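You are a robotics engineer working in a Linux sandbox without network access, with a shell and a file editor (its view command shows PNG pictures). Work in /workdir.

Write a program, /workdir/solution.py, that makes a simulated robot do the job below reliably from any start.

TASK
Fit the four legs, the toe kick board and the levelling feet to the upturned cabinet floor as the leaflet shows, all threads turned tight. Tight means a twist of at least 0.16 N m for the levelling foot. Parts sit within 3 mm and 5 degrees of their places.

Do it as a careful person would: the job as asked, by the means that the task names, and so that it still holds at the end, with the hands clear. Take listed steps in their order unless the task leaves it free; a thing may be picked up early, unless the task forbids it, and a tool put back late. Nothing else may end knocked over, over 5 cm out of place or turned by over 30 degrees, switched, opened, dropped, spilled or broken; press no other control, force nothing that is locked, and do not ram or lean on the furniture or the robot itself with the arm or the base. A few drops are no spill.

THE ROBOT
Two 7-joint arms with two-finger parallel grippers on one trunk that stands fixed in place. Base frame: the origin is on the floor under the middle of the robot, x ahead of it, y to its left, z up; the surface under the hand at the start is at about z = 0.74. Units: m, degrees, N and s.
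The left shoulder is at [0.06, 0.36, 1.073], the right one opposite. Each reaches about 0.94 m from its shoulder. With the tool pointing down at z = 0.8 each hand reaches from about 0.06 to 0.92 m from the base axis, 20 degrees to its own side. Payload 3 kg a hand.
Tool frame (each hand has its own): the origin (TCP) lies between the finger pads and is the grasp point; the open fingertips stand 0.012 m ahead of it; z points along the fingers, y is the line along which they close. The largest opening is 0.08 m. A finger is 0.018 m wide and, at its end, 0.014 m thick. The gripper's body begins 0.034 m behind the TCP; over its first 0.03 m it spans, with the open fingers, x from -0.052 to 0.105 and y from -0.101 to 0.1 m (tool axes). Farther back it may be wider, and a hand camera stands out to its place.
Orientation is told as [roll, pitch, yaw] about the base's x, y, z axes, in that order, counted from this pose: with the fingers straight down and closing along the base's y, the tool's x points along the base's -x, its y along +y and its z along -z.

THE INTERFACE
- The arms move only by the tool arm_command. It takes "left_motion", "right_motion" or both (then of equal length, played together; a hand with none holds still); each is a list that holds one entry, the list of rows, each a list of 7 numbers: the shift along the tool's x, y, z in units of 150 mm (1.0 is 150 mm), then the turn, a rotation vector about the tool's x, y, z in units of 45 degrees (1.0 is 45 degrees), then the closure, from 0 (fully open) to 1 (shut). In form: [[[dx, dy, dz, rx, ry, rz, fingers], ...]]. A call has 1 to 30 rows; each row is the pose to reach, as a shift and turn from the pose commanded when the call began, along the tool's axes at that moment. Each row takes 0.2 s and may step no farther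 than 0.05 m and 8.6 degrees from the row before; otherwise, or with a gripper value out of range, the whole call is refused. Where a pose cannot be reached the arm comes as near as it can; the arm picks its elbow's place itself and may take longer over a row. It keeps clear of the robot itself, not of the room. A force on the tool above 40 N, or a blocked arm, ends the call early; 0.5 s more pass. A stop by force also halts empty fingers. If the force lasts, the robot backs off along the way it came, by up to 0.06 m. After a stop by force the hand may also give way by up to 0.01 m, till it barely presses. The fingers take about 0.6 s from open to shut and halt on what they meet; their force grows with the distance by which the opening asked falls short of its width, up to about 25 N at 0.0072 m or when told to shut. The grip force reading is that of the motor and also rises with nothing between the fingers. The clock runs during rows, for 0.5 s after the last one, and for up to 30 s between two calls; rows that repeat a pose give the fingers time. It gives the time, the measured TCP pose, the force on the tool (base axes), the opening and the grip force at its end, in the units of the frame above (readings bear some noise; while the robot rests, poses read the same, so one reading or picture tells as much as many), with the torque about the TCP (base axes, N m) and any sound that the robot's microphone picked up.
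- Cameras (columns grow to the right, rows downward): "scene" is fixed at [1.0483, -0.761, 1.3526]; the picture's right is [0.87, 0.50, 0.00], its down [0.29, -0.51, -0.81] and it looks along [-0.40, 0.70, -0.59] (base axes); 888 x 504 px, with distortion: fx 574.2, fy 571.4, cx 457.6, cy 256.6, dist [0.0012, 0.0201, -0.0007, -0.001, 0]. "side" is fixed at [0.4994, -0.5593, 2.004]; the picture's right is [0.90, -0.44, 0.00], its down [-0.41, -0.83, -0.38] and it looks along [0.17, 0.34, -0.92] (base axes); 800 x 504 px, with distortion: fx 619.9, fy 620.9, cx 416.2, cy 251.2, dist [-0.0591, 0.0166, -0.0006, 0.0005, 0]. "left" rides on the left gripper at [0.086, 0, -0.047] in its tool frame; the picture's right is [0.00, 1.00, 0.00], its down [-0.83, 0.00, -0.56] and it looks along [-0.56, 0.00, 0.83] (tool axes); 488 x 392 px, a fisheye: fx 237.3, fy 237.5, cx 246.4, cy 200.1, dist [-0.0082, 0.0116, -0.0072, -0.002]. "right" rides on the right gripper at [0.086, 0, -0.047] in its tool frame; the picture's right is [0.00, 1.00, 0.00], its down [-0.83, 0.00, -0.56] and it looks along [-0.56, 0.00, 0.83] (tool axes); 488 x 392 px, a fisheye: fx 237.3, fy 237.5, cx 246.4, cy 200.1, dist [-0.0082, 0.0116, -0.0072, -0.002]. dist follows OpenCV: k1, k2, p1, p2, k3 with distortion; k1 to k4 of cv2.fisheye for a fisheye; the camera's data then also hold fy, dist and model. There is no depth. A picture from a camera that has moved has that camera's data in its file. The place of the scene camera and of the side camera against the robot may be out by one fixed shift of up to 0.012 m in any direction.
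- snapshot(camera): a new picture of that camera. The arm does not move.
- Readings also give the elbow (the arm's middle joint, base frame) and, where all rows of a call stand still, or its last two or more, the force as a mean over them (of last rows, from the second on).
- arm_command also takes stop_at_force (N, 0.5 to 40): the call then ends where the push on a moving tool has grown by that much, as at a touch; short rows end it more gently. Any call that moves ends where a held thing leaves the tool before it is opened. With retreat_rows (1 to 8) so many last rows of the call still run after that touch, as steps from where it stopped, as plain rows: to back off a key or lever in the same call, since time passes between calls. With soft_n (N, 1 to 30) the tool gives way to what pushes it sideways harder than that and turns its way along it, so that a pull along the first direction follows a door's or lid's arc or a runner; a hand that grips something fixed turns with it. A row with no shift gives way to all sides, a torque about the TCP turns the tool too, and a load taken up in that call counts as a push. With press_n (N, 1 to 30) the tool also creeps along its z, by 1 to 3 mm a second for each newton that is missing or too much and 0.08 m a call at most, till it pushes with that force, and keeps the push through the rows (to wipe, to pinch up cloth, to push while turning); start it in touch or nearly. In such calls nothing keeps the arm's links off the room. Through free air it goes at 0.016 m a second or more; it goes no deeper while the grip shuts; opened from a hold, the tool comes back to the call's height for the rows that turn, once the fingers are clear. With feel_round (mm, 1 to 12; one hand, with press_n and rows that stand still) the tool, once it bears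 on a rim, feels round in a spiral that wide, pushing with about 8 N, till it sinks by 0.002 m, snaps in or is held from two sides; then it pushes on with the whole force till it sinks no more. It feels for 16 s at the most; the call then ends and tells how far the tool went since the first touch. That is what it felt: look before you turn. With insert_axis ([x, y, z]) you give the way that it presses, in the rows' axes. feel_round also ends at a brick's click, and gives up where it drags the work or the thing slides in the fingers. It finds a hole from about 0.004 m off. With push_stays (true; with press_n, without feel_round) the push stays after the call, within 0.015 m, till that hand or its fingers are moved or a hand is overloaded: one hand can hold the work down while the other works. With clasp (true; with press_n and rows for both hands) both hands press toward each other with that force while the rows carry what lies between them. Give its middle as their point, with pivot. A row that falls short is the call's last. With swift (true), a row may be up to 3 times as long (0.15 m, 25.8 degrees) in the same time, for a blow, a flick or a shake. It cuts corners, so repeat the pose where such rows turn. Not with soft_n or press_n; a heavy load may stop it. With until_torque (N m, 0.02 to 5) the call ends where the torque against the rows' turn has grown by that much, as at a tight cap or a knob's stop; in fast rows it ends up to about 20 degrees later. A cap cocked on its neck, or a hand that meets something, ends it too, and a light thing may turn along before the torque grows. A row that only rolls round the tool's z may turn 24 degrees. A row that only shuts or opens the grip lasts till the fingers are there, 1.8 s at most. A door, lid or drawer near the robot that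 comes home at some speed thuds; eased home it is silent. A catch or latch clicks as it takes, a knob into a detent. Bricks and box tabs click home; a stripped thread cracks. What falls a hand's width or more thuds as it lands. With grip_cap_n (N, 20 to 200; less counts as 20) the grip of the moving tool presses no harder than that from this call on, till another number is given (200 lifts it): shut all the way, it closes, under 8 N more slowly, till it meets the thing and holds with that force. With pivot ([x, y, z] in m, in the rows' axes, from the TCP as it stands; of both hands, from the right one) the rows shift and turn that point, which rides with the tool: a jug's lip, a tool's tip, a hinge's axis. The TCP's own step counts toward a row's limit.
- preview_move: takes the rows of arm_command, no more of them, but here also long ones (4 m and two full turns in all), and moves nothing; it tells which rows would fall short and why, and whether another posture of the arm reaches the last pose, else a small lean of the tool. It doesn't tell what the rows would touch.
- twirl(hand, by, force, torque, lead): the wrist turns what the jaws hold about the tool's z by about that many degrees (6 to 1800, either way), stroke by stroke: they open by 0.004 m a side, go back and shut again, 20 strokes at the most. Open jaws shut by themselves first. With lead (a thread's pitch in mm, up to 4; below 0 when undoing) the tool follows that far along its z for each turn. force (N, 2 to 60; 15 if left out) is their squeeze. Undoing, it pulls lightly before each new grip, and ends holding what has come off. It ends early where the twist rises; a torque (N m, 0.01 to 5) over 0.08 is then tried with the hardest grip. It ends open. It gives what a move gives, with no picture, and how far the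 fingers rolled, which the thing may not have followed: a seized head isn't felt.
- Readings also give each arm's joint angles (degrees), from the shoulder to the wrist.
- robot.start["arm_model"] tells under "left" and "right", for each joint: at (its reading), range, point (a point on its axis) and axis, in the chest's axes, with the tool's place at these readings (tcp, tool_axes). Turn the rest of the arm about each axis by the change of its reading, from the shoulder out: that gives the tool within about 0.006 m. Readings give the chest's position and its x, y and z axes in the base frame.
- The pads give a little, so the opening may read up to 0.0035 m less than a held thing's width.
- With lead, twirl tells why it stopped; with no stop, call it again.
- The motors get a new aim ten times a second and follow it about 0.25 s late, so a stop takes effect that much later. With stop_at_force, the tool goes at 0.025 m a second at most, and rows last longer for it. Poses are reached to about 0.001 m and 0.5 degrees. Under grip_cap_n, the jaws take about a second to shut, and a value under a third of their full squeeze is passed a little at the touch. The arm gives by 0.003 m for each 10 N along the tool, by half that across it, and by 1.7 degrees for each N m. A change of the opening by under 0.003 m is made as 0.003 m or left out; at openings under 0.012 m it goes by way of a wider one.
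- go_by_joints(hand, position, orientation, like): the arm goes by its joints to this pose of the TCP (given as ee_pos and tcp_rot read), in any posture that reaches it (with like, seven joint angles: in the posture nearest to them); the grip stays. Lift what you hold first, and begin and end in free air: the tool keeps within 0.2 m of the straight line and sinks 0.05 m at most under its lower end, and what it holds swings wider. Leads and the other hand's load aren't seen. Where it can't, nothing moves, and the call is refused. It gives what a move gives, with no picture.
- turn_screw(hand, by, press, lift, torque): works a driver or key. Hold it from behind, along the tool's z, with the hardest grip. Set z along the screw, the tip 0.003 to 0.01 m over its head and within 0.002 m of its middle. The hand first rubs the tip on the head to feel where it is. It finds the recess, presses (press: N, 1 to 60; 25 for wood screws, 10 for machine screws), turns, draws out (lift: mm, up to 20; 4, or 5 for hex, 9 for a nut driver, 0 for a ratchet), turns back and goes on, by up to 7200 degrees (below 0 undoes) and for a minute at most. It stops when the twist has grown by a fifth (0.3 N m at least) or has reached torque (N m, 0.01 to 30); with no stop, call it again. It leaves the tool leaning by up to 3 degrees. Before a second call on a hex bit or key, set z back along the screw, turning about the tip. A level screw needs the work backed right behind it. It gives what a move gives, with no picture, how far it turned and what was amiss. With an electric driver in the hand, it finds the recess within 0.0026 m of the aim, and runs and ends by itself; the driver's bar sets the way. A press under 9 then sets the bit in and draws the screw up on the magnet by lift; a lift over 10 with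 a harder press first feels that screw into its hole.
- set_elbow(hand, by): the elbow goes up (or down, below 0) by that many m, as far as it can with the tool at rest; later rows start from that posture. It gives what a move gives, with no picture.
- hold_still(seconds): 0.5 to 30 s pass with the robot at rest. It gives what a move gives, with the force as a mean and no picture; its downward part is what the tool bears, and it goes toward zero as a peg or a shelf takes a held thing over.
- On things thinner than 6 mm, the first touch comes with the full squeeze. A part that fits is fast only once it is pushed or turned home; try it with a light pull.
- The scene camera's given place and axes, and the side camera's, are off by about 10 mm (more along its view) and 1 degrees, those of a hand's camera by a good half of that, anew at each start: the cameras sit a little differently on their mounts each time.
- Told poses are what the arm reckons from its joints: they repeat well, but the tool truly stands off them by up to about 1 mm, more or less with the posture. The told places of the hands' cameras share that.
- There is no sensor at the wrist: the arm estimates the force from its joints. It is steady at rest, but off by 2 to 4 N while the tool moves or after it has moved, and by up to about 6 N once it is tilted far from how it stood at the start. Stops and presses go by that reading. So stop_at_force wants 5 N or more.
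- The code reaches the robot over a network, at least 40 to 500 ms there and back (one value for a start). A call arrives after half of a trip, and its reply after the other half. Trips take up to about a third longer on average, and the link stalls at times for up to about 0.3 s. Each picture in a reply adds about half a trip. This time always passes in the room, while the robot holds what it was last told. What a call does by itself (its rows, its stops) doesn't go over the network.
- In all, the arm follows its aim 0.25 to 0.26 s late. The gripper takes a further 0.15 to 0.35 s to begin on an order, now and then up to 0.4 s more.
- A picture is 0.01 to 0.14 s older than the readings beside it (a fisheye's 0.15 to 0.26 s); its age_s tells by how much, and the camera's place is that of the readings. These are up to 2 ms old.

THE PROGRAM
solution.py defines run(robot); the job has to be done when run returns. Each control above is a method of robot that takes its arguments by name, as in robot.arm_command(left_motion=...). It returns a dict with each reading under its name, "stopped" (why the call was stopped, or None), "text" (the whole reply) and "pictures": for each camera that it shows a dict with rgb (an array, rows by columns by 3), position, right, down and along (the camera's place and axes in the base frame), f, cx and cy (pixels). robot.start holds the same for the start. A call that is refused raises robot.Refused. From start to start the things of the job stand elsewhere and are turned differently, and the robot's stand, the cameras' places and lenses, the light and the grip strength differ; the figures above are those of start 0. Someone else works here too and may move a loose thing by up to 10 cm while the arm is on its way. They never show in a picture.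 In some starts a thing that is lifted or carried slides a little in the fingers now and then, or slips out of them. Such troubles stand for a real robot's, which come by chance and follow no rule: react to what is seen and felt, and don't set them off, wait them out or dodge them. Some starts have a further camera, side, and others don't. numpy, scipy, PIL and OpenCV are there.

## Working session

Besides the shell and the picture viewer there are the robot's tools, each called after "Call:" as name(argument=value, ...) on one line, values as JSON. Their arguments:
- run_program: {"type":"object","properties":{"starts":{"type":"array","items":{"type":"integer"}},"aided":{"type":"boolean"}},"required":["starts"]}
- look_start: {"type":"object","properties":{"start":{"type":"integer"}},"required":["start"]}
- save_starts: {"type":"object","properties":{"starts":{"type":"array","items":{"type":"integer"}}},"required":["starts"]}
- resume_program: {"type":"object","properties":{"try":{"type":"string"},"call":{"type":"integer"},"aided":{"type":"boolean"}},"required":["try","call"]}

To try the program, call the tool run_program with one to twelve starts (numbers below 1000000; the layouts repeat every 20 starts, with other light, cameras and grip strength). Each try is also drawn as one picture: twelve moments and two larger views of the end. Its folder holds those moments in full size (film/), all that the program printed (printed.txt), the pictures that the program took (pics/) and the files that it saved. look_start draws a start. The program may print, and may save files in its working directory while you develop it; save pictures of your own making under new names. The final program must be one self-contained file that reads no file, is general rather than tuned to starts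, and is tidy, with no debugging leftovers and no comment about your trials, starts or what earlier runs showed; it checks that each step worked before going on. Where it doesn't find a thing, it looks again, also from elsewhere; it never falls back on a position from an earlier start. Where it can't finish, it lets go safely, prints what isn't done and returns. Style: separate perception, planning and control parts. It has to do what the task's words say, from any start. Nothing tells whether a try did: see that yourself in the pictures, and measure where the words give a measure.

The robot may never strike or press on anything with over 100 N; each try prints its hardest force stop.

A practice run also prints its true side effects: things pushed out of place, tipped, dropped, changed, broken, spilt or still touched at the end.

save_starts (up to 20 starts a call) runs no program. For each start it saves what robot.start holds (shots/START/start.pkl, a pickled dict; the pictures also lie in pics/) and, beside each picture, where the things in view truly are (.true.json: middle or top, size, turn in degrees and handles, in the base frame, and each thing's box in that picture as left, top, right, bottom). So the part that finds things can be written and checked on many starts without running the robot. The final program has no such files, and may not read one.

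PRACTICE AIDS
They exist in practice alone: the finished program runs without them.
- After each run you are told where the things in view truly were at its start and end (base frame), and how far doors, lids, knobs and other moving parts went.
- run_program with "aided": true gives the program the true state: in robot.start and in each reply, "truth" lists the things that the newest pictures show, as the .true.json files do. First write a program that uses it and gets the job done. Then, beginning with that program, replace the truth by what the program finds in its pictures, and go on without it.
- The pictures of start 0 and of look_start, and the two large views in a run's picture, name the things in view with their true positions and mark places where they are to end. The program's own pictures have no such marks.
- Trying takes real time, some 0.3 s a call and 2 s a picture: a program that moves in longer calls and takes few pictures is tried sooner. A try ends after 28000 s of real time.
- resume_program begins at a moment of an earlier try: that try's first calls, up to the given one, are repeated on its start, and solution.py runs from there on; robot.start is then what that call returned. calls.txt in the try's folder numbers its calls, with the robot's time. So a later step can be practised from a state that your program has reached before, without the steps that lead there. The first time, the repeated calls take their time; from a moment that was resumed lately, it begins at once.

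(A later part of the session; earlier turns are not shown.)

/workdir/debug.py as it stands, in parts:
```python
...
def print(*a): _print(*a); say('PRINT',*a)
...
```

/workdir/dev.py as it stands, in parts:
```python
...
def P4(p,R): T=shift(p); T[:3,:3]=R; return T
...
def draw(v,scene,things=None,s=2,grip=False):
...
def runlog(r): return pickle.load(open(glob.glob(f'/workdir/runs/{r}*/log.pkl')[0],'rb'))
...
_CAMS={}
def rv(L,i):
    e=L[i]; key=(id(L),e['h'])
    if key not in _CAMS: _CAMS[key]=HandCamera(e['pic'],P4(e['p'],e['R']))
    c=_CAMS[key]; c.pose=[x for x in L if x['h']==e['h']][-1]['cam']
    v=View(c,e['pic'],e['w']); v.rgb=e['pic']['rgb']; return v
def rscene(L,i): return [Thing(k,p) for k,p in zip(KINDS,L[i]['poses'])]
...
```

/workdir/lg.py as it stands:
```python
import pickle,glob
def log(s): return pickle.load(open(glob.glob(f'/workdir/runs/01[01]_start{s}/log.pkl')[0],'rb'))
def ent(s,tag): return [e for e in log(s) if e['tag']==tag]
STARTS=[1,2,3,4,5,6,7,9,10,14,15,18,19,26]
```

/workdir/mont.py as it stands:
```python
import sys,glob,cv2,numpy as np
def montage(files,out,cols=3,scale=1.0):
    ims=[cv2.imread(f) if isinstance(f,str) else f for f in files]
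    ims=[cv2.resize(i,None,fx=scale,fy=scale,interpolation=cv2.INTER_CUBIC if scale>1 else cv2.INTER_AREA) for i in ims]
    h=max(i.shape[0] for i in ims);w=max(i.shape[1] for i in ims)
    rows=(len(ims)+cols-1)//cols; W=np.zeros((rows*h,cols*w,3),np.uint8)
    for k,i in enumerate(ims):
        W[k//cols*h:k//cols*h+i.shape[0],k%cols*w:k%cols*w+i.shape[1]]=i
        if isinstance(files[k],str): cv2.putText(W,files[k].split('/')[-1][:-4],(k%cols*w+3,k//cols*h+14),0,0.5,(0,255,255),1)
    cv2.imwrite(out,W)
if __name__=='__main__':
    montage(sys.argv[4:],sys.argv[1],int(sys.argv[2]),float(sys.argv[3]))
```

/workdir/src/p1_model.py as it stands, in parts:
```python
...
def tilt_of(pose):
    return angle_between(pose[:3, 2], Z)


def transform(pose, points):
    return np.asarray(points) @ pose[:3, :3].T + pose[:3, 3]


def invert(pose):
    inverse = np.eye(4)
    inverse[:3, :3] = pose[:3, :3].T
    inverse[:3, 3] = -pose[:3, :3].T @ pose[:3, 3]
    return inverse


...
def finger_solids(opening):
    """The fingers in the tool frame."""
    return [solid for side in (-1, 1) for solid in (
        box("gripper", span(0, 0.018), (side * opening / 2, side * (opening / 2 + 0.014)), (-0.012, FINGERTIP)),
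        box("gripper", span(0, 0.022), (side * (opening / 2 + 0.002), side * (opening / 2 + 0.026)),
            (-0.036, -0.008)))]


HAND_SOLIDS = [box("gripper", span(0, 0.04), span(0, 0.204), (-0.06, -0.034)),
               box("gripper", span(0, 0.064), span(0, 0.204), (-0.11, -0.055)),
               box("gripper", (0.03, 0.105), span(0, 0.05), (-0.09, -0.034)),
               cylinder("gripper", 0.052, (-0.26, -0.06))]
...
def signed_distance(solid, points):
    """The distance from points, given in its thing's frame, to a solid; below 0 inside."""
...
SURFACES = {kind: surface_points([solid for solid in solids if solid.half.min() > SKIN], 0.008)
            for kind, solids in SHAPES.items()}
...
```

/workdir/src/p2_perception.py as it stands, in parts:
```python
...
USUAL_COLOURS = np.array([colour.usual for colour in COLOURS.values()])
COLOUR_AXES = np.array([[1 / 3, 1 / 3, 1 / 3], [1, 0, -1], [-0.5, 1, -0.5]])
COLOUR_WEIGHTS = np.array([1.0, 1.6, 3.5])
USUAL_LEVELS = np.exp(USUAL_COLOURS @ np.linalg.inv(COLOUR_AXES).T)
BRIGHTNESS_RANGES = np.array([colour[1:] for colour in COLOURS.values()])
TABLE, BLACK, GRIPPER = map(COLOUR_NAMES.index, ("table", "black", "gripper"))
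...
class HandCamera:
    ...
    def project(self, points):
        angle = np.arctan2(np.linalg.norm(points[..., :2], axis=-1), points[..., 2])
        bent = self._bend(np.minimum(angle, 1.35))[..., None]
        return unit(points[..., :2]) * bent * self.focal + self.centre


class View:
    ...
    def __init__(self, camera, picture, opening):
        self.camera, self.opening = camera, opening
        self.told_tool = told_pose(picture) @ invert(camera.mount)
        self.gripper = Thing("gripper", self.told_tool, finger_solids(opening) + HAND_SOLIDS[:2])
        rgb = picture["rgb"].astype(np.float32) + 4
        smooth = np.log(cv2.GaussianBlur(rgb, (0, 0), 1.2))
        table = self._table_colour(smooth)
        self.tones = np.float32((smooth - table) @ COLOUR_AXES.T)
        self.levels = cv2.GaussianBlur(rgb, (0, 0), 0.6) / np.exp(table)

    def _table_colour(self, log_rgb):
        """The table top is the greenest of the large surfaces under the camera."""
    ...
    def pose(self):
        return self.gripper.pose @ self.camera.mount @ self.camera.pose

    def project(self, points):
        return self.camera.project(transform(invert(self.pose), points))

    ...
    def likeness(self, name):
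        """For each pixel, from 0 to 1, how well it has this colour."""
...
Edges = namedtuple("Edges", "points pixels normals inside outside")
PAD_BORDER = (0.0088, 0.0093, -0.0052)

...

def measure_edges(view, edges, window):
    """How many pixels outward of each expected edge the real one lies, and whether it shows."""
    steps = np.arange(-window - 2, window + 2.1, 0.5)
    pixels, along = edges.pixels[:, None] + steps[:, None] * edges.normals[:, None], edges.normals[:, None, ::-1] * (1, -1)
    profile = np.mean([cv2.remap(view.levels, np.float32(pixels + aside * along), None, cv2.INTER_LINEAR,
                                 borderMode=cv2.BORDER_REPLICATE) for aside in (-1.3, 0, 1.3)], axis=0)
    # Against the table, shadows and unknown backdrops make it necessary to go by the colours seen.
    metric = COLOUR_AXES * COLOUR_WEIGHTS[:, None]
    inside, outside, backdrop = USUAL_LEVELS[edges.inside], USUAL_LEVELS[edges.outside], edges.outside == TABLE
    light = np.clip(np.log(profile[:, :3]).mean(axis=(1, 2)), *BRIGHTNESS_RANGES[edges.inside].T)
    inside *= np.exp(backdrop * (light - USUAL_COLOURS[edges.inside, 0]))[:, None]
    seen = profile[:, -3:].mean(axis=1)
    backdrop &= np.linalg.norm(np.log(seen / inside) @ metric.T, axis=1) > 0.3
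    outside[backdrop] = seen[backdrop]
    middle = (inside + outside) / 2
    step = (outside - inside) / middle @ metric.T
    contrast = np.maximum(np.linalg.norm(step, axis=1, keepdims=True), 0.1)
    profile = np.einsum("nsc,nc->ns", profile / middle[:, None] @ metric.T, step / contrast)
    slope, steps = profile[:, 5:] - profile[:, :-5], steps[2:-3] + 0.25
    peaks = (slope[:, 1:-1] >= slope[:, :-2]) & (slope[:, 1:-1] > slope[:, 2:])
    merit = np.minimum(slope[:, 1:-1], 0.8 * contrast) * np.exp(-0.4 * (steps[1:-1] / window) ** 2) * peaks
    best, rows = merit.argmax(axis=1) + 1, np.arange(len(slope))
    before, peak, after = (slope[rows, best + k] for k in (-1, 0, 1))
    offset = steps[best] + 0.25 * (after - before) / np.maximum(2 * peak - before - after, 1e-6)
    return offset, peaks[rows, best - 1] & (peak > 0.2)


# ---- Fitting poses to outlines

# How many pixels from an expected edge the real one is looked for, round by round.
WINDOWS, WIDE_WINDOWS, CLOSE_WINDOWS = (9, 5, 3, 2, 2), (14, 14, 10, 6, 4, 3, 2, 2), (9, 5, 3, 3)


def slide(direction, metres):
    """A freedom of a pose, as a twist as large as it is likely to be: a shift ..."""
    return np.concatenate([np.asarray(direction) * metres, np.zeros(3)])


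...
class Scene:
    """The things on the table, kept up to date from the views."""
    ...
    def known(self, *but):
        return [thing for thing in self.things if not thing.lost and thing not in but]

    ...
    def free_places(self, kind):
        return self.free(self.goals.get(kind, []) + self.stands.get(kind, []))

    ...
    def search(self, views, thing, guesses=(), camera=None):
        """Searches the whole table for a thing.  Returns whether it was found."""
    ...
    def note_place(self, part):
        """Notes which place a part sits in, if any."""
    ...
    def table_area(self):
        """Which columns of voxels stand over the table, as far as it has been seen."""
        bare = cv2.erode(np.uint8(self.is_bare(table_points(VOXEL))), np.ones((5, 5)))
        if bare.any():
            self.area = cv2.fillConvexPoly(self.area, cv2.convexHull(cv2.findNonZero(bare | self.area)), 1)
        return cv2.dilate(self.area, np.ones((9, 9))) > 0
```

```bash
cd /workdir && cat > brief.sh <<'E'
#!/bin/bash
# brief.sh run  : key lines of a run's log
grep -E "MOVE|INJECT|PRINT|search|False|END|Error|misfit|PASS|WIPE" runs/$1/out.txt | tail -n +${2:-5} | sed 's/  */ /g; s/\[ /[/g; s/Trying again: //' | grep -v "injected drop" | cut -c1-${3:-150}
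E
chmod +x brief.sh; for r in 019_start4 019_start5 019_start6; do echo == $r; ./brief.sh $r; done
```

```text
== 019_start4
 71.3 MOVE call 22 floor right cost 0.25 [765.2 -316.3 778.3] tilt 0 roll -38 -> [619. -309. 778.4] tilt 0 roll -50 table
 94.3 MOVE call 32 leg right cost 0.02 [655. 134.3 819.1] tilt 0 roll -70 -> [771.2 -310.9 828.6] tilt 0 roll -34 floor
 112.2 INJECT leg 11 17 [746.3 -215.3 880.4]
 131.9 v15 search leg True q0.94/17 [713.3 -231.8 774.6] err[0.3 -0.8 -0.4] y-159.7/9 t89.9/90 
 131.9 MOVE call 55 leg right cost 0.91 [725.3 134.6 821.8] tilt 14 roll -53 -> [621. -310.5 830.9] tilt 15 roll -17 floor
 153.6 INJECT leg 11 17 [643.9 -215.1 883.9]
 173.3 v21 search leg True q0.91/18 [617.3 -231.4 774.5] err[0.3 -1.4 -0.5] y68.7/-155 t89.7/90 
 173.3 MOVE call 74 leg right cost 7.99 [626.9 -252.3 779.8] tilt 30 roll -110 -> [617.8 -314.1 831.2] tilt 60 roll 44 floor
 217.4 MOVE call 97 leg left cost 0.01 [797. 135.8 818.1] tilt 1 roll 32 -> [621.5 -100.7 828.4] tilt 0 roll 54 floor
 234.4 INJECT leg 6 12 [679.4 -21.1 879.8]
 259.4 v33 search leg True q0.67/18 [696.6 -25.7 765.3] err[0.6 -0.7 -0.7] y-174.7/-61 t73.8/74 
 268.3 MOVE call 118 leg left cost 4.71 [686.1 -44. 773.2] tilt 39 roll -24 -> [770.8 -101.5 830.7] tilt 35 roll 49 floor
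 281.1 PRINT the fingers did not get round the leg
 307.7 v38 search leg False q0.59/18 [694.3 -27. 764.2] err[-1.7 -3. -1.8] y-179.7/-61 t74.9/74 
 332.6 v42 search leg True q0.68/18 [694.9 -24.6 765.8] err[-1.1 -0.6 -0.2] y178.4/-61 t73.6/74 
 357.8 v46 search leg True q0.63/12 [696.3 -25.5 765.1] err[0.3 -1.5 -0.9] y175.1/-61 t73.8/74 
 365.8 MOVE call 156 leg left cost 4.77 [685.7 -43.8 772.9] tilt 40 roll -20 -> [769.7 -101.1 831. ] tilt 35 roll 71 floor
 377.7 PRINT the fingers did not get round the leg
 402.9 v51 search leg True q0.67/18 [696.2 -25.7 765. ] err[0.2 -1.7 -1. ] y176.9/-61 t73.7/74 
 411.6 MOVE call 174 leg left cost 4.80 [685.6 -43.9 772.9] tilt 40 roll -18 -> [770.5 -102. 830.5] tilt 35 roll 71 floor
 423.5 PRINT the fingers did not get round the leg
 448.7 v56 search leg True q0.62/18 [695.9 -25.7 765.3] err[-0.1 -1.7 -0.7] y-95.1/-61 t73.8/74 
 457.4 MOVE call 192 leg left cost 4.77 [685.4 -44. 773.2] tilt 39 roll -20 -> [770.5 -102.2 830.5] tilt 35 roll 71 floor
 469.2 PRINT the fingers did not get round the leg
 494.4 v61 search leg True q0.66/18 [696.2 -25.4 765.3] err[0.2 -1.4 -0.7] y-95.2/-61 t74.1/74 
 503.2 MOVE call 210 leg left cost 4.81 [685.7 -43.7 773. ] tilt 40 roll -20 -> [770.6 -102.1 830.5] tilt 35 roll 71 floor
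 515.0 PRINT the fingers did not get round the leg
 540.3 v66 search leg False q0.62/18 [694.1 -27. 764.2] err[-1.9 -3. -1.8] y-94.6/-61 t75.0/74 
 565.0 v70 search leg True q0.72/18 [694.8 -24.4 765.7] err[-1.2 -0.4 -0.3] y-3.3/-61 t73.7/74 
 589.9 v74 search leg True q0.67/12 [696. -25.5 765.2] err[-0. -1.5 -0.8] y-15.4/-61 t73.7/74 
 597.9 MOVE call 246 leg left cost 4.87 [685.4 -43.7 773.1] tilt 40 roll -16 -> [769.7 -101.7 830.9] tilt 35 roll 91 floor
 639.6 MOVE call 274 leg left cost 0.97 [865.1 136. 821.7] tilt 15 roll 45 -> [619.6 -98.8 831.4] tilt 15 roll 72 floor
 655.9 INJECT leg 8 13 [667.5 -52.2 882.8]
 680.3 v88 search leg True q0.85/14 [727.1 5.2 785.2] err[1.1 -0.8 0.2] y1.1/-92 t0.4/0 
 705.7 v92 search leg True q0.85/12 [725.4 5.9 786.2] err[-0.6 -0.1 1.2] y1.4/-92 t0.8/0 
 705.7 MOVE call 303 leg left cost 0.00 [725.4 5.7 806.2] tilt 1 roll 45 -> [621. -101. 827.8] tilt 0 roll 54 floor
 759.7 PRINT Not done, since a part lies where no hand can take it: 4 x leg, 1 x board, 4 x foot
 766.6 END cpu 74
== 019_start5
 66.0 MOVE call 22 floor right cost 0.25 [665. -297.9 778.4] tilt 0 roll -45 -> [618.7 -305.7 778.4] tilt 0 roll -51 table
 83.0 MOVE call 32 leg right cost 0.02 [654.5 135.7 818.8] tilt 1 roll -70 -> [769.7 -304.7 828.3] tilt 0 roll -34 floor
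 100.7 INJECT leg 15 16 [770.7 -303.7 874. ]
 118.9 v15 search leg True q0.95/17 [771. -305. 807.3] err[1. -0. -0.7] y-100.6/-90 t0.3/0 
 118.9 MOVE call 51 leg right cost 0.91 [724.4 137.6 818.8] tilt 9 roll -52 -> [620.3 -305.8 827.6] tilt 10 roll -18 floor
 139.2 INJECT leg 12 16 [627.2 -270.3 879.9]
 157.7 v21 search leg True q0.91/11 [643.8 -207.6 801.7] err[0.8 0.4 -1.3] y-11.8/-88 t0.1/0 
 157.7 MOVE call 70 leg right cost 0.01 [643.8 -207.6 821.7] tilt 0 roll -56 -> [620.4 -305.1 827.4] tilt 0 roll -35 floor
 189.7 MOVE call 91 leg left cost 0.01 [795.4 138.4 818.3] tilt 1 roll 32 -> [618.5 -95.7 828.8] tilt 0 roll 55 floor
 204.6 INJECT leg 4 12 [717.6 32.2 880.4]
 222.6 v33 search leg True q0.63/17 [761.6 -3.4 769.5] err[0.6 -0.4 -0.5] y166.8/90 t107.3/109 
 222.6 MOVE call 110 leg left cost 0.93 [865. 135.8 822.4] tilt 15 roll 46 -> [618.7 -95.8 831.5] tilt 15 roll 73 floor
 241.8 INJECT leg 7 14 [716.8 -4.1 892.4]
 265.2 v39 search leg True q0.82/18 [758.5 82.8 791.6] err[1.5 0.8 -1.4] y-2.6/-115 t76.5/77 
 289.4 v43 search leg True q0.73/12 [757.6 81.3 792.7] err[0.6 -0.7 -0.3] y9.5/-115 t77.0/77 
 289.4 MOVE call 139 leg left cost 1.03 [766.1 63.8 797.2] tilt 3 roll 2 -> [607.7 263.3 756.6] tilt 10 roll -135 table
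 304.2 PRINT the leg cannot be put anywhere as it is held
 326.1 v49 search leg True q0.74/18 [756.9 82.2 792.5] err[-0.1 -0.8 -0.5] y-168.5/-106 t76.9/77 
 326.1 MOVE call 158 leg left cost 1.23 [765. 64.7 800. ] tilt 3 roll 3 -> [607.2 263.4 759.5] tilt 10 roll -135 table
 342.3 PRINT the leg cannot be put anywhere as it is held
 364.3 v55 search leg True q0.79/18 [757.1 81.4 792.5] err[0.1 -0.6 -0.5] y-166.6/-110 t77.4/78 
 364.3 MOVE call 177 leg left cost 1.25 [764.7 63.6 799.8] tilt 5 roll 3 -> [607.2 263.4 759.5] tilt 10 roll -135 table
 412.6 v62 search leg True q0.85/18 [629.3 262.6 757.3] err[0.3 -0.4 0.3] y74.8/80 t89.9/90 
 419.9 MOVE call 201 leg right cost 7.00 [607.3 266.2 759.2] tilt 50 roll 44 -> [768.3 -96.4 830.4] tilt 40 roll -79 floor
 459.2 MOVE call 230 leg left cost 2.21 [758.4 -22. 769.5] tilt 9 roll -26 -> [609.2 401.5 762.2] tilt 20 roll -135 table
 465.1 v69 refit leg False q0.15/1 [761.6 -3.4 769.5] err[7.6 0.6 -0.5] y166.8/90 t107.3/108
 465.1 PRINT the leg is not where it was
 482.7 v73 search leg False q0.60/17 [761.6 -3.4 769.5] err[7.6 0.6 -0.5] y166.8/90 t107.3/108 
 503.5 v77 search leg True q0.67/17 [755.1 -5.1 769.2] err[1.1 -1.1 -0.8] y-179.2/90 t108.4/108 
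 524.2 v81 search leg False q0.58/12 [755.1 -5.1 769.2] err[1.1 -1.1 -0.8] y-179.2/90 t108.4/108 
 545.1 v85 search leg True q0.68/17 [755.3 -6. 769.5] err[1.3 -2. -0.5] y-2.3/90 t108.9/108 
 565.9 v89 search leg False q0.61/12 [755.3 -6. 769.5] err[1.3 -2. -0.5] y-2.3/90 t108.9/108 
 588.7 v93 search leg True q0.62/17 [754.5 -2.8 769.5] err[0.5 1.2 -0.5] y-172.2/90 t107.2/108 
 612.2 v97 search leg True q0.64/12 [755. -4.8 769.7] err[1. -0.8 -0.3] y-176.7/90 t108.4/108 
 612.2 MOVE call 296 leg left cost 2.44 [754. -23.6 769.2] tilt 16 roll -16 -> [609.8 263. 762.2] tilt 20 roll -135 table
 657.5 v104 search leg True q0.86/17 [627.7 262.6 757.2] err[-0.3 -0.4 0.2] y72.8/80 t90.0/90 
 664.9 MOVE call 319 leg right cost 7.35 [603.4 266.3 761. ] tilt 50 roll 42 -> [616.6 -96.8 832.7] tilt 40 roll -89 floor
 714.1 misfit 0.27 [0.1 -0.8 -0.2]
 714.1 misfit 0.19 [-0.5 -0.2 -0.6]
 714.1 misfit 0.36 [0.8 0.8 -0.2]
 714.1 misfit 0.41 [1.1 0.5 -1.1]
 714.1 MOVE call 349 board right cost 0.16 [761.3 -498.9 818.3] tilt 0 roll -34 -> [810.3 -199.3 827.9] tilt 0 roll 33 floor
 730.8 INJECT board 10 21 [785.3 -350.9 957.3]
 750.0 v120 search board True q0.64/14 [797.1 -330.4 763.6] err[28.1 12.6 -1.4] y23.7/-156 t143.8/36 
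 750.0 PRINT Not done, since a part lies where no hand can take it: 1 x board, 4 x foot
 759.8 END cpu 87
== 019_start6
 71.0 MOVE call 22 floor right cost 0.25 [676.6 -287.7 777.4] tilt 0 roll -48 -> [620.1 -313.3 777.5] tilt 0 roll -50 table
 89.0 MOVE call 32 leg right cost 0.02 [654.7 133.7 818.2] tilt 1 roll -69 -> [622.7 -312.7 827.5] tilt 0 roll -35 floor
 105.3 INJECT leg 3 16 [647.2 31.7 879.6]
 130.3 v15 search leg True q0.62/17 [617.1 -15.1 757.4] err[-0.9 -0.1 0.4] y-113.8/58 t89.6/90 
 138.9 MOVE call 53 leg right cost 0.87 [724.6 136.6 818.1] tilt 10 roll -52 -> [623.1 -311.7 827.8] tilt 10 roll -17 floor
 159.0 INJECT leg 11 17 [644.6 -215.9 879.3]
 179.4 v21 search leg True q0.94/18 [657.6 -160.6 803.2] err[-0.4 -1.6 0.2] y3.0/-87 t0.5/0 
 179.4 MOVE call 73 leg right cost 0.00 [657.8 -160.6 823.2] tilt 0 roll -45 -> [622.1 -313.4 827.7] tilt 0 roll -35 floor
 217.0 MOVE call 94 leg left cost 0.01 [796.6 134.5 817.6] tilt 1 roll 32 -> [623.5 -103. 827.4] tilt 0 roll 54 floor
 234.8 INJECT leg 7 12 [662.1 -50.4 879.8]
 260.3 v33 search leg True q0.69/18 [763.6 -35.3 756.6] err[-1.4 -2.3 -0.4] y-106.2/-89 t90.5/90 
 269.1 MOVE call 115 leg left cost 1.04 [865.8 134.3 820.3] tilt 15 roll 45 -> [621.9 -103.2 830.7] tilt 15 roll 72 floor
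 286.1 INJECT leg 6 13 [718.9 -8.4 881.2]
 311.3 v39 search leg False q0.38/19 [719.9 -8.2 858.4] err[42.9 -16.2 101.4] y0.9/-94 t0.3/90 
 337.4 v43 search leg False q0.38/19 [719.9 -8.2 858.4] err[42.9 -16.2 101.4] y0.9/-94 t0.3/90 
 362.0 v47 search leg False q0.44/19 [719.9 -8.2 858.4] err[42.9 -16.2 101.4] y0.9/-94 t0.3/90 
 387.2 v51 search leg False q0.47/19 [719.9 -8.2 858.4] err[42.9 -16.2 101.4] y0.9/-94 t0.3/90 
 411.6 v55 search leg False q0.42/19 [719.9 -8.2 858.4] err[42.9 -16.2 101.4] y0.9/-94 t0.3/90 
 435.5 v59 search leg False q0.49/19 [719.9 -8.2 858.4] err[42.9 -16.2 101.4] y0.9/-94 t0.3/90 
 459.9 v63 search leg False q0.60/19 [719.9 -8.2 858.4] err[42.9 -16.2 101.4] y0.9/-94 t0.3/90 
 482.1 v67 refit rack False q0.63/1 [761.2 101. 770.2] y-0.1 t0.0
 482.1 v67 search leg False q0.38/19 [719.9 -8.2 858.4] err[42.9 -16.2 101.4] y0.9/-94 t0.3/90 
 482.1 PRINT Not done, since a leg is not to be found: 4 x leg, 1 x board, 4 x foot
 489.8 END cpu 61
```

```bash
cd /workdir
cat > t9.py <<'E'
from dev import *
import sys
ims=[]
for a in sys.argv[1:]:
    r,i,c=a.split(':'); L=runlog(r); c=np.array([float(x) for x in c.split(',')])
    row=[];row2=[]
    for k in range(int(i)-3,int(i)+1):
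        v=rv(L,k); u=v.project(c).astype(int); x,y=np.clip(u-60,0,[368,272])
        im=(255*(v.rgb[y:y+120,x:x+120]/255.)**.6).astype('uint8')[...,::-1]
        row.append(cv2.resize(im,None,fx=3,fy=3,interpolation=cv2.INTER_CUBIC))
        row2.append(cv2.cvtColor(cv2.resize(np.uint8(240*v.likeness('black')[y:y+120,x:x+120]),None,fx=3,fy=3),cv2.COLOR_GRAY2BGR))
    ims+=row+row2
mont.montage(ims,'pics/m.png',4,1)
E
python t9.py 019_start6:39:.70,0,.757 019_start4:33:.696,-.025,.765
```

```text
(no output)
```

View /workdir/pics/m.png

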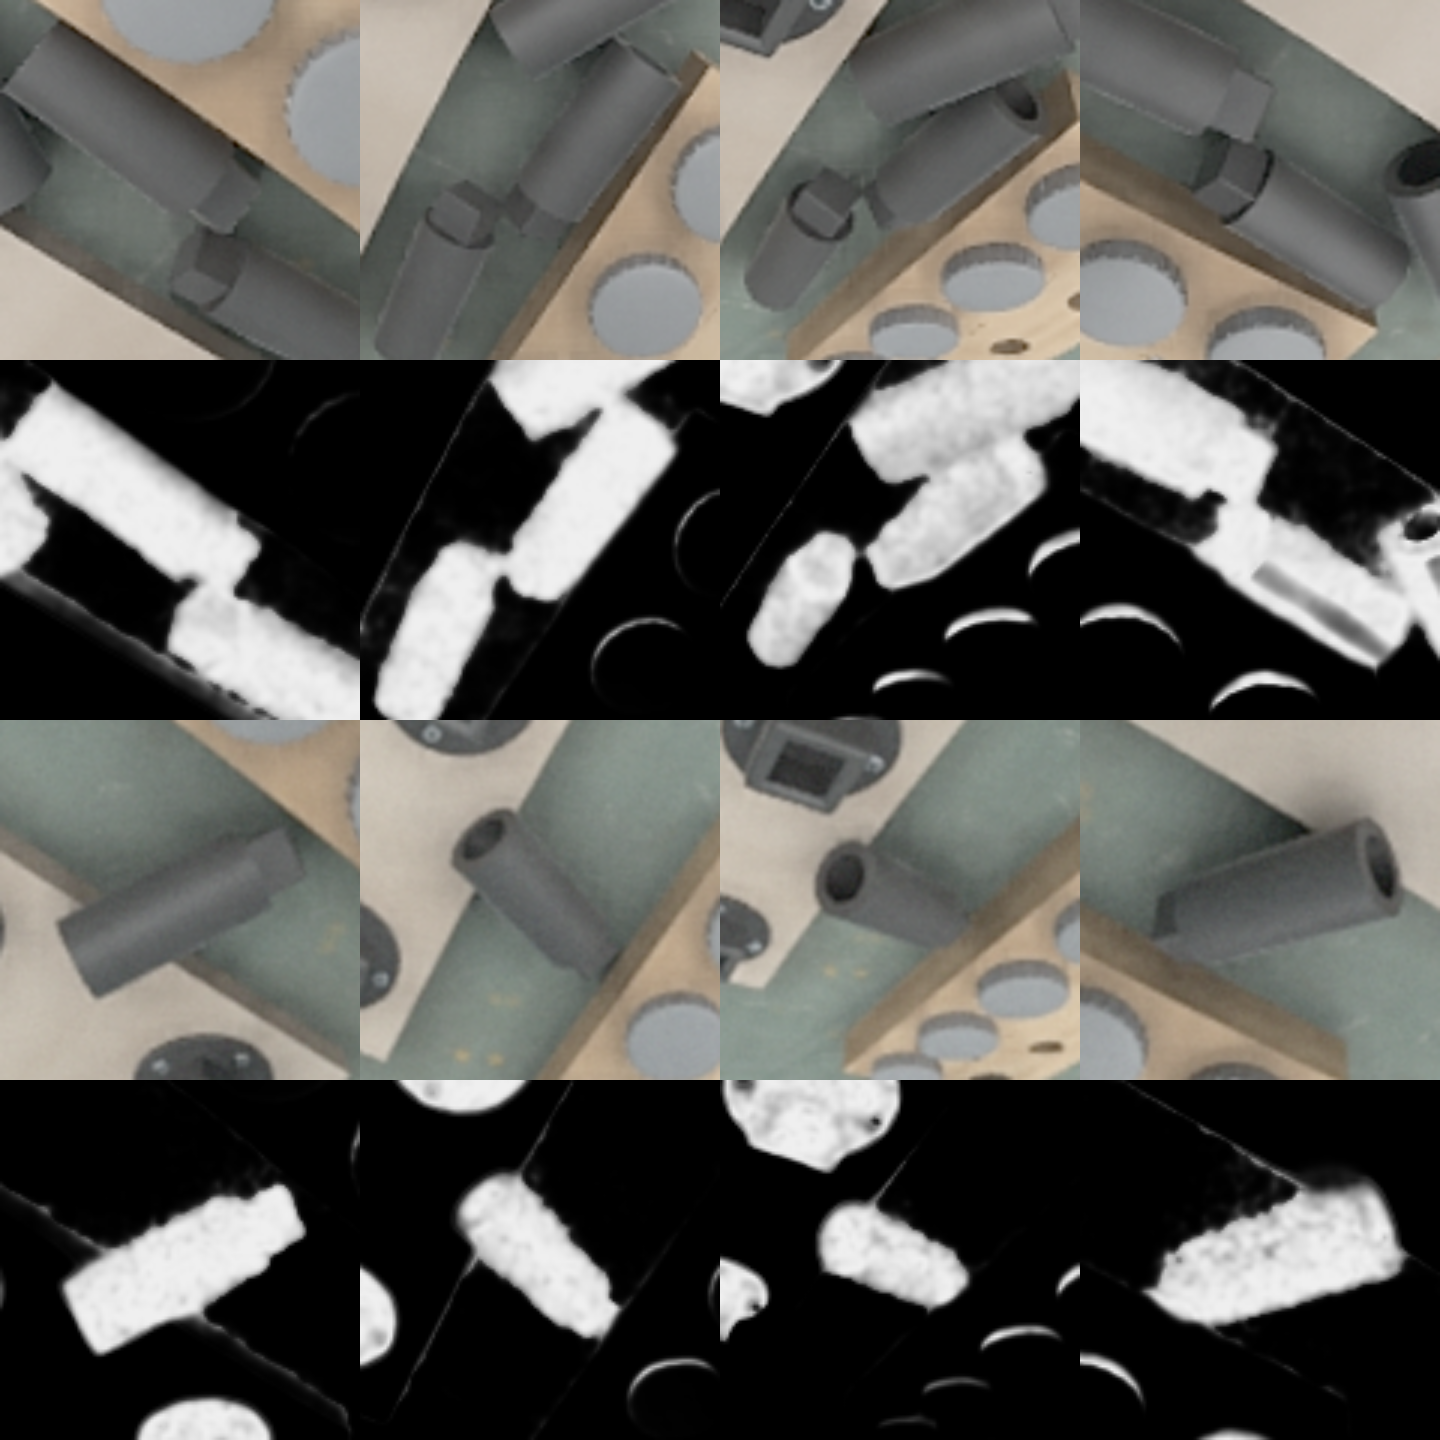

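```bash
cd /workdir && sed -n '/MOVE call 118/,/FIND/p;/MOVE call 246/,/MOVE call 274/p' runs/019_start4/out.txt | cut -c1-210 | sed 's/  */ /g'; sed -n '/MOVE call 139/,/FIND/p' runs/019_start5/out.txt | cut -c1-210 | sed 's/  */ /g'
cat > t10.py <<'E'
from dev import *
L=runlog('019_start4'); i=[k for k,e in enumerate(L) if 119<e['n']<124][-1]; e=L[i]; S=rscene(L,i+1)
T=P4(e['p'],e['R']); T[2,3]=float(__import__('sys').argv[1])
for t in S:
    P=transform(invert(T),transform(t.pose,SURFACES[t.kind]))
    print(t.kind,[round(signed_distance(s,P).min()*1e3,1) for s in finger_solids(.058)+HAND_SOLIDS])
E
```

```text
 268.3 MOVE call 118 leg left cost 4.71 [686.1 -44. 773.2] tilt 39 roll -24 -> [ 770.8 -101.5 830.7] tilt 35 roll 49 floor
 275.0 v34 refit leg True q0.74/1 [694.3 -27. 764.2] err[-1.7 -2. -1.8] y-179.7/-61 t74.9/74
 279.9 123 arm_command {'stop_at_force': 10} [0.6843, -0.0461, 0.7784] F [0.3, 0.2, 1.4] w 0.058 ['stopped in row 7 (left hand): FORCE; t']
 281.1 124 arm_command {'stop_at_force': 12} [0.6853, -0.0467, 0.778] F [-0.6, -0.1, 1.6] w 0.058 ['stopped in row 2 (left hand): FORCE; t']
 281.1 PRINT Trying again: the fingers did not get round the leg
 284.8 FIND leg
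 597.9 MOVE call 246 leg left cost 4.87 [685.4 -43.7 773.1] tilt 40 roll -16 -> [ 769.7 -101.7 830.9] tilt 35 roll 91 floor
 603.9 v75 refit leg True q0.65/1 [694.3 -26.6 764.3] err[-1.7 -2.6 -1.7] y-8.6/-61 t75.6/74
 608.9 250 arm_command {'stop_at_force': 10} [0.6865, -0.0449, 0.7756] F [3.4, -0.2, 9.2] w 0.058 []
 613.0 v76 held leg True q0.60/32 [693.7 -27.5 795.4] err[-1.3 -2.5 -1.6] y-8.0/-64 t77.8/74 in tool [27.2 -0.8 44.8]
 613.0 spigot q0.44/9 [693.7 -27.5 795.4] err[-1.3 -2.5 -1.6] y-8.0/-64 t77.8/74
 620.3 v77 held leg True q0.88/2 [ 770.9 -102.6 856.6] err[ 0.9 -0.6 1.6] y89.3/-1 t0.2/4 in tool [27.2 -0.8 44.8]
 620.3 v77 refit floor True q0.93/1 [ 694.6 -204.4 760.4] err[-0.4 0.6 0.4] y-90.3/-90 t0.0/0
 622.4 v78 held leg True q0.92/2 [770.1 -99.5 831.2] err[ 0.1 -0.5 1.2] y89.9/0 t0.2/4 in tool [27.2 -0.8 44.8]
 622.4 v78 refit floor True q0.84/1 [ 694.8 -204.4 760.6] err[-0.2 0.6 0.6] y-90.3/-90 t0.1/0
 625.6 260 arm_command {'stop_at_force': 10} [0.7655, -0.0985, 0.8408] F [-2.0, -1.0, 0.8] w 0.0336 []
 626.7 261 arm_command {'stop_at_force': 10} [0.765, -0.0982, 0.8395] F [1.1, -2.6, 1.8] w 0.0336 []
 628.0 262 arm_command {'stop_at_force': 10} [0.766, -0.0984, 0.8341] F [-3.8, -1.7, 6.7] w 0.0336 []
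 628.0 v79 held leg True q0.87/2 [769.4 -99.2 810.1] err[ 0.4 -0.2 1.1] y89.7/0 t0.7/2 in tool [27.9 -0. 44.1]
 630.2 v80 held leg True q0.91/2 [770.7 -99.8 828.5] err[0.7 0.2 1.5] y89.8/0 t0.2/3 in tool [27.9 -0. 44.1]
 630.2 v80 refit floor True q0.78/1 [ 695. -204.4 760.6] err[0. 0.6 0.6] y-90.3/-90 t0.1/0
 633.5 267 arm_command {'stop_at_force': 10} [0.7659, -0.099, 0.84] F [-0.4, -0.6, 2.0] w 0.0336 []
 634.6 268 arm_command {'stop_at_force': 10} [0.7661, -0.0993, 0.8395] F [-2.2, 1.6, 1.5] w 0.0336 []
 635.8 269 arm_command {'stop_at_force': 10} [0.7658, -0.099, 0.834] F [-2.2, 1.3, 6.6] w 0.0336 []
 635.8 v81 held leg True q0.89/2 [ 769.8 -100. 810.4] err[ 0.8 -0. 1.4] y89.5/0 t0.1/3 in tool [27.9 -0. 44.1]
 639.6 v82 refit floor True q0.92/1 [ 694.7 -204.5 760.5] err[-1.3 0.5 0.5] y-90.3/-90 t0.0/0
 639.6 v82 refit leg True q0.92/1 [ 770.3 -100.3 809.1] err[-0.7 -0.3 1.1] y89.5/0 t0.5/0
 639.6 MOVE call 274 leg left cost 0.97 [865.1 136. 821.7] tilt 15 roll 45 -> [619.6 -98.8 831.4] tilt 15 roll 72 floor
 289.4 MOVE call 139 leg left cost 1.03 [766.1 63.8 797.2] tilt 3 roll 2 -> [607.7 263.3 756.6] tilt 10 roll -135 table
 296.4 v44 refit leg True q0.71/1 [758.3 80.7 792.7] err[ 1.3 -1.3 -0.3] y6.3/-115 t74.9/77
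 300.8 143 arm_command {'stop_at_force': 10} [0.7666, 0.0636, 0.7988] F [-1.2, 1.4, 4.7] w 0.0578 []
 304.2 v45 held leg True q0.86/2 [758.5 81.6 828.3] err[ 1.5 -0.4 0.3] y10.6/-112 t75.4/76 in tool [48.3 -0.3 7.6]
 304.2 spigot q0.88/9 [758.5 81.6 828.3] err[ 1.5 -0.4 0.3] y10.6/-112 t75.4/76
 304.2 PRINT Trying again: the leg cannot be put anywhere as it is held
 306.9 147 arm_command {'stop_at_force': 8} [0.7674, 0.0631, 0.7987] F [1.2, 2.8, 0.5] w 0.033 ['stopped in row 6 (left hand): FORCE; t']
 309.8 FIND leg
```

```bash
cd /workdir && cat > ev.py <<'E'
# search events from run logs: replay Scene.search offline
from dev import *
import re,sys
CEN={'floor':(0,0,.002),'leg':(0,0,.028),'foot':(0,0,-.0053),'board':(0,-.028,0)}
def events(runs):
    for r in runs:
        for l in open(glob.glob(f'runs/{r}/out.txt')[0]):
            m=re.search(r'v(\d+) search (leg|foot|board)',l)
            if m and int(m[1])>7: yield r,int(m[1]),m[2]
_L={}
def load(r):
    if r not in _L: _L.clear(); _CAMS.clear(); _L[r]=runlog(r)
    return _L[r]
def scene_at(r,i):
    L=load(r); sc=Scene()
    for t,p,l in zip(sc.things,L[i]['poses'],L[i]['lost']): t.pose,t.lost=p,l
    for t in sc.known():
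        if t.kind in sc.goals:
            P=t.pose; sc.note_place(t); t.pose=P
    sc.views.extend(rv(L,k) for k in range(8)); sc.table_area(); V=[rv(L,k) for k in range(i-3,i+1)]; sc.views.extend(V)
    return L,sc,V
def terr(L,i,th):
    T=[t for k in range(i-3,i+1) for t in L[k]['truth'] if th.kind in t['name']]; c=transform(th.pose,CEN[th.kind])
    t=min(T,key=lambda t:np.linalg.norm(c-t['centre']))
    return f"{np.round(c*1e3)} e{np.round((c-t['centre'])*1e3,1)} t{tilt_of(th.pose):.0f}/{t['tilt']}"
if __name__=='__main__':
    import dev
    Q=[]; f0=dev.fit
    def f(*a,**k): q=f0(*a,**k); Q.append(q); return q
    dev.fit=f
    for a in sys.argv[1:]:
        r,_,ids=a.partition(':')
        for r,i,kind in events([r]):
            if ids and str(i) not in ids.split(','): continue
            L,sc,V=scene_at(r,i); th=[t for t in sc.things if t.kind==kind and t.lost]
            if not th: continue
            th=th[0]; Q.clear(); t0=time.time(); ok=sc.search(V,th,[p.pose() for p in sc.free_places(kind)]+[th.pose])
            print(r,i,kind,ok,terr(L,i,th) if ok else '',np.round(sorted(set(np.round(Q,2)))[::-1][:6],2),f'{time.time()-t0:.0f}s',flush=True)
E
python - <<'E'
p='/workdir/src/p2_perception.py'; s=open(p).read()
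s=s.replace('''        self.levels = cv2.GaussianBlur(rgb, (0, 0), 0.6) / np.exp(table)
''','''        self.levels = cv2.GaussianBlur(rgb, (0, 0), 0.6) / np.exp(table)
        self.layers = np.float32(np.dstack([self.levels, self.likeness("table")]))
''')
open(p,'w').write(s)
E
python ev.py 019_start4:33,38,56,66 019_start5:33,43,73,81,120 019_start6:15,33,39,43,63
```

```text
Traceback (most recent call last):
  File "/workdir/ev.py", line 35, in <module>
    L,sc,V=scene_at(r,i); th=[t for t in sc.things if t.kind==kind and t.lost]
           ~~~~~~~~^^^^^
  File "/workdir/ev.py", line 15, in scene_at
    L=load(r); sc=Scene()
  File "/workdir/ev.py", line 12, in load
    if r not in _L: _L.clear(); _CAMS.clear(); _L[r]=runlog(r)
                                ^^^^^
NameError: name '_CAMS' is not defined
```

```bash
cd /workdir && sed -i 's/^import re,sys$/import re,sys\nfrom dev import _CAMS/' ev.py && python ev.py 019_start4:33,38,56,66 019_start5:33,43,73,81,120 019_start6:15,33,39,43,63
```

```text
019_start4 33 leg True [697. -26. 765.] e[ 0.6 -0.8 -0.7] t74/74 [0.66 0.62 0.39 0.35 0.31 0.3 ] 3s
019_start4 38 leg False  [0.59 0.58 0.41 0.38 0.36 0.21] 3s
019_start4 56 leg True [696. -26. 765.] e[-0.2 -1.6 -0.8] t74/74 [0.62 0.58 0.57 0.54 0.43 0.37] 2s
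019_start4 66 leg False  [0.62 0.59 0.58 0.4  0.38 0.37] 2s
019_start5 33 leg True [762.  -4. 770.] e[ 0.6 -0.7 -0.4] t108/109 [0.63 0.6  0.43 0.42 0.4  0.3 ] 3s
019_start5 73 leg False  [0.61 0.59 0.58 0.53 0.41 0.4 ] 3s
019_start5 120 board True [ 770. -342.  764.] e[ 1.1  0.7 -1.2] t36/36 [0.85 0.83 0.6  0.57 0.55 0.53] 6s
019_start6 15 leg False  [0.58 0.55 0.4  0.34 0.3  0.27] 3s
019_start6 33 leg True [763. -36. 758.] e[-1.7 -3.2  1. ] t92/90 [0.67 0.66 0.63 0.59 0.54 0.52] 3s
019_start6 39 leg False  [0.38 0.36 0.34 0.3  0.26 0.25] 4s
019_start6 43 leg False  [0.4  0.37 0.36 0.35 0.33 0.32] 4s
019_start6 63 leg False  [0.5  0.44 0.43 0.42 0.41 0.38] 3s
```

```bash
cd /workdir && python - <<'E'
p='/workdir/src/p2_perception.py'; s=open(p).read()
s=s.replace('''        self.levels = cv2.GaussianBlur(rgb, (0, 0), 0.6) / np.exp(table)
        self.layers = np.float32(np.dstack([self.levels, self.likeness("table")]))
''','''        greenness = np.clip(-self.tones[..., 2] / USUAL_COLOURS[BLACK, 2] + 1, 0, 1)
        self.layers = np.float32(np.dstack([cv2.GaussianBlur(rgb, (0, 0), 0.6) / np.exp(table), greenness]))
''')
a=s.index("def measure_edges"); b=s.index("# ---- Fitting poses")
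s=s[:a]+'''def measure_edges(view, edges, window):
    """How many pixels outward of each expected edge the real one lies, and whether it shows."""
    steps = np.arange(-window - 2, window + 2.1, 0.5)
    pixels = edges.pixels[:, None] + steps[:, None] * edges.normals[:, None]
    along = edges.normals[:, None, ::-1] * (1, -1)
    layers = np.mean([cv2.remap(view.layers, np.float32(pixels + aside * along), None, cv2.INTER_LINEAR,
                                borderMode=cv2.BORDER_REPLICATE) for aside in (-1.3, 0, 1.3)], axis=0)
    levels, greenness = layers[..., :3], layers[..., 3]

    # Against the table, shadows and unknown backdrops make it necessary to go by the colours seen.
    metric = COLOUR_AXES * COLOUR_WEIGHTS[:, None]
    inside, outside, backdrop = USUAL_LEVELS[edges.inside], USUAL_LEVELS[edges.outside], edges.outside == TABLE
    light = np.clip(np.log(levels[:, :3]).mean(axis=(1, 2)), *BRIGHTNESS_RANGES[edges.inside].T)
    inside *= np.exp(backdrop * (light - USUAL_COLOURS[edges.inside, 0]))[:, None]
    seen = levels[:, -3:].mean(axis=1)
    distinct = backdrop & (np.linalg.norm(np.log(seen / inside) @ metric.T, axis=1) > 0.3)
    outside[distinct] = seen[distinct]
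    middle = (inside + outside) / 2
    step = (outside - inside) / middle @ metric.T
    contrast = np.maximum(np.linalg.norm(step, axis=1, keepdims=True), 0.1)
    profile = np.einsum("nsc,nc->ns", levels / middle[:, None] @ metric.T, step / contrast)

    # A colourless thing that is about as light as the table shows by its lack of green alone.
    faint = (backdrop & (USUAL_COLOURS[edges.inside, 1] < 0.1) & (greenness[:, -3:].mean(axis=1) > 0.6)
             & (np.log(seen).mean(axis=1) - light < FAINT))
    profile[faint], contrast[faint] = 0.6 * greenness[faint], 0.6

    slope, steps = profile[:, 5:] - profile[:, :-5], steps[2:-3] + 0.25
    peaks = (slope[:, 1:-1] >= slope[:, :-2]) & (slope[:, 1:-1] > slope[:, 2:])
    merit = np.minimum(slope[:, 1:-1], 0.8 * contrast) * np.exp(-0.4 * (steps[1:-1] / window) ** 2) * peaks
    best, rows = merit.argmax(axis=1) + 1, np.arange(len(slope))
    before, peak, after = (slope[rows, best + k] for k in (-1, 0, 1))
    offset = steps[best] + 0.25 * (after - before) / np.maximum(2 * peak - before - after, 1e-6)
    return offset, peaks[rows, best - 1] & (peak > 0.2)


'''+s[b:]
s=s.replace("PAD_BORDER = (","FAINT = 0.5\nPAD_BORDER = (")
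open(p,'w').write(s)
E
python ev.py 019_start4:33,38,56,66 019_start5:33,43,73,81,120 019_start6:15,33,39,43,63
```

```text
019_start4 33 leg True [696. -25. 766.] e[ 0.2 -0.1 -0.4] t74/74 [0.75 0.7  0.67 0.47 0.44 0.41] 4s
019_start4 38 leg True [696. -25. 765.] e[-0.  -1.4 -1. ] t73/74 [0.71 0.7  0.66 0.65 0.64 0.44] 4s
019_start4 56 leg True [696. -26. 765.] e[ 0.1 -1.6 -1. ] t74/74 [0.7  0.63 0.6  0.41 0.4  0.39] 4s
019_start4 66 leg True [696. -26. 765.] e[ 0.3 -1.7 -0.8] t74/74 [0.72 0.71 0.67 0.65 0.45 0.42] 4s
019_start5 33 leg True [762.  -4. 770.] e[ 0.7 -0.7 -0.3] t108/109 [0.7  0.69 0.67 0.57 0.51 0.5 ] 4s
019_start5 73 leg True [755.  -5. 770.] e[ 0.9 -1.  -0.2] t108/108 [0.73 0.72 0.7  0.67 0.56 0.54] 3s
019_start5 120 board True [ 770. -342.  764.] e[ 1.2  0.7 -1.2] t36/36 [0.86 0.82 0.61 0.6  0.57 0.55] 5s
019_start6 15 leg True [617. -15. 758.] e[-0.7 -0.   0.6] t91/90 [0.68 0.59 0.5  0.46 0.35 0.32] 4s
019_start6 33 leg True [763. -35. 756.] e[-1.5 -2.2 -1. ] t91/90 [0.71 0.68 0.61 0.54 0.52 0.5 ] 3s
019_start6 39 leg False  [0.46 0.39 0.38 0.37 0.34 0.33] 4s
019_start6 43 leg False  [0.49 0.45 0.43 0.4  0.39 0.36] 4s
019_start6 63 leg False  [0.5  0.44 0.43 0.42 0.41 0.38] 3s
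```

```bash
cd /workdir && cat > t11.py <<'E'
from ev import *
ims=[]
for a in sys.argv[1:]:
    r,i,kind=a.split(':'); i=int(i); L,sc,V=scene_at(r,i); th=[t for t in sc.things if t.kind==kind and t.lost][0]
    print(sc.search(V,th,[th.pose]),terr(L,i,th)); c=transform(th.pose,CEN[kind]); h=50 if kind!='board' else 150; s=4 if h==50 else 4/3
    for v in V:
        u=v.project(c).astype(int); x,y=np.clip(u-h,0,[488-2*h,392-2*h]); x,y=int(x*s),int(y*s)
        ims.append(draw(v,sc.known(),[th],s=s)[y:y+399,x:x+399])
mont.montage(ims,'pics/m.png',4,1)
E
python t11.py 019_start4:56:leg 019_start6:33:leg
```

```text
True [696. -26. 765.] e[ 0.1 -1.6 -1. ] t74/74
True [763. -35. 756.] e[-1.5 -2.2 -1. ] t91/90
```

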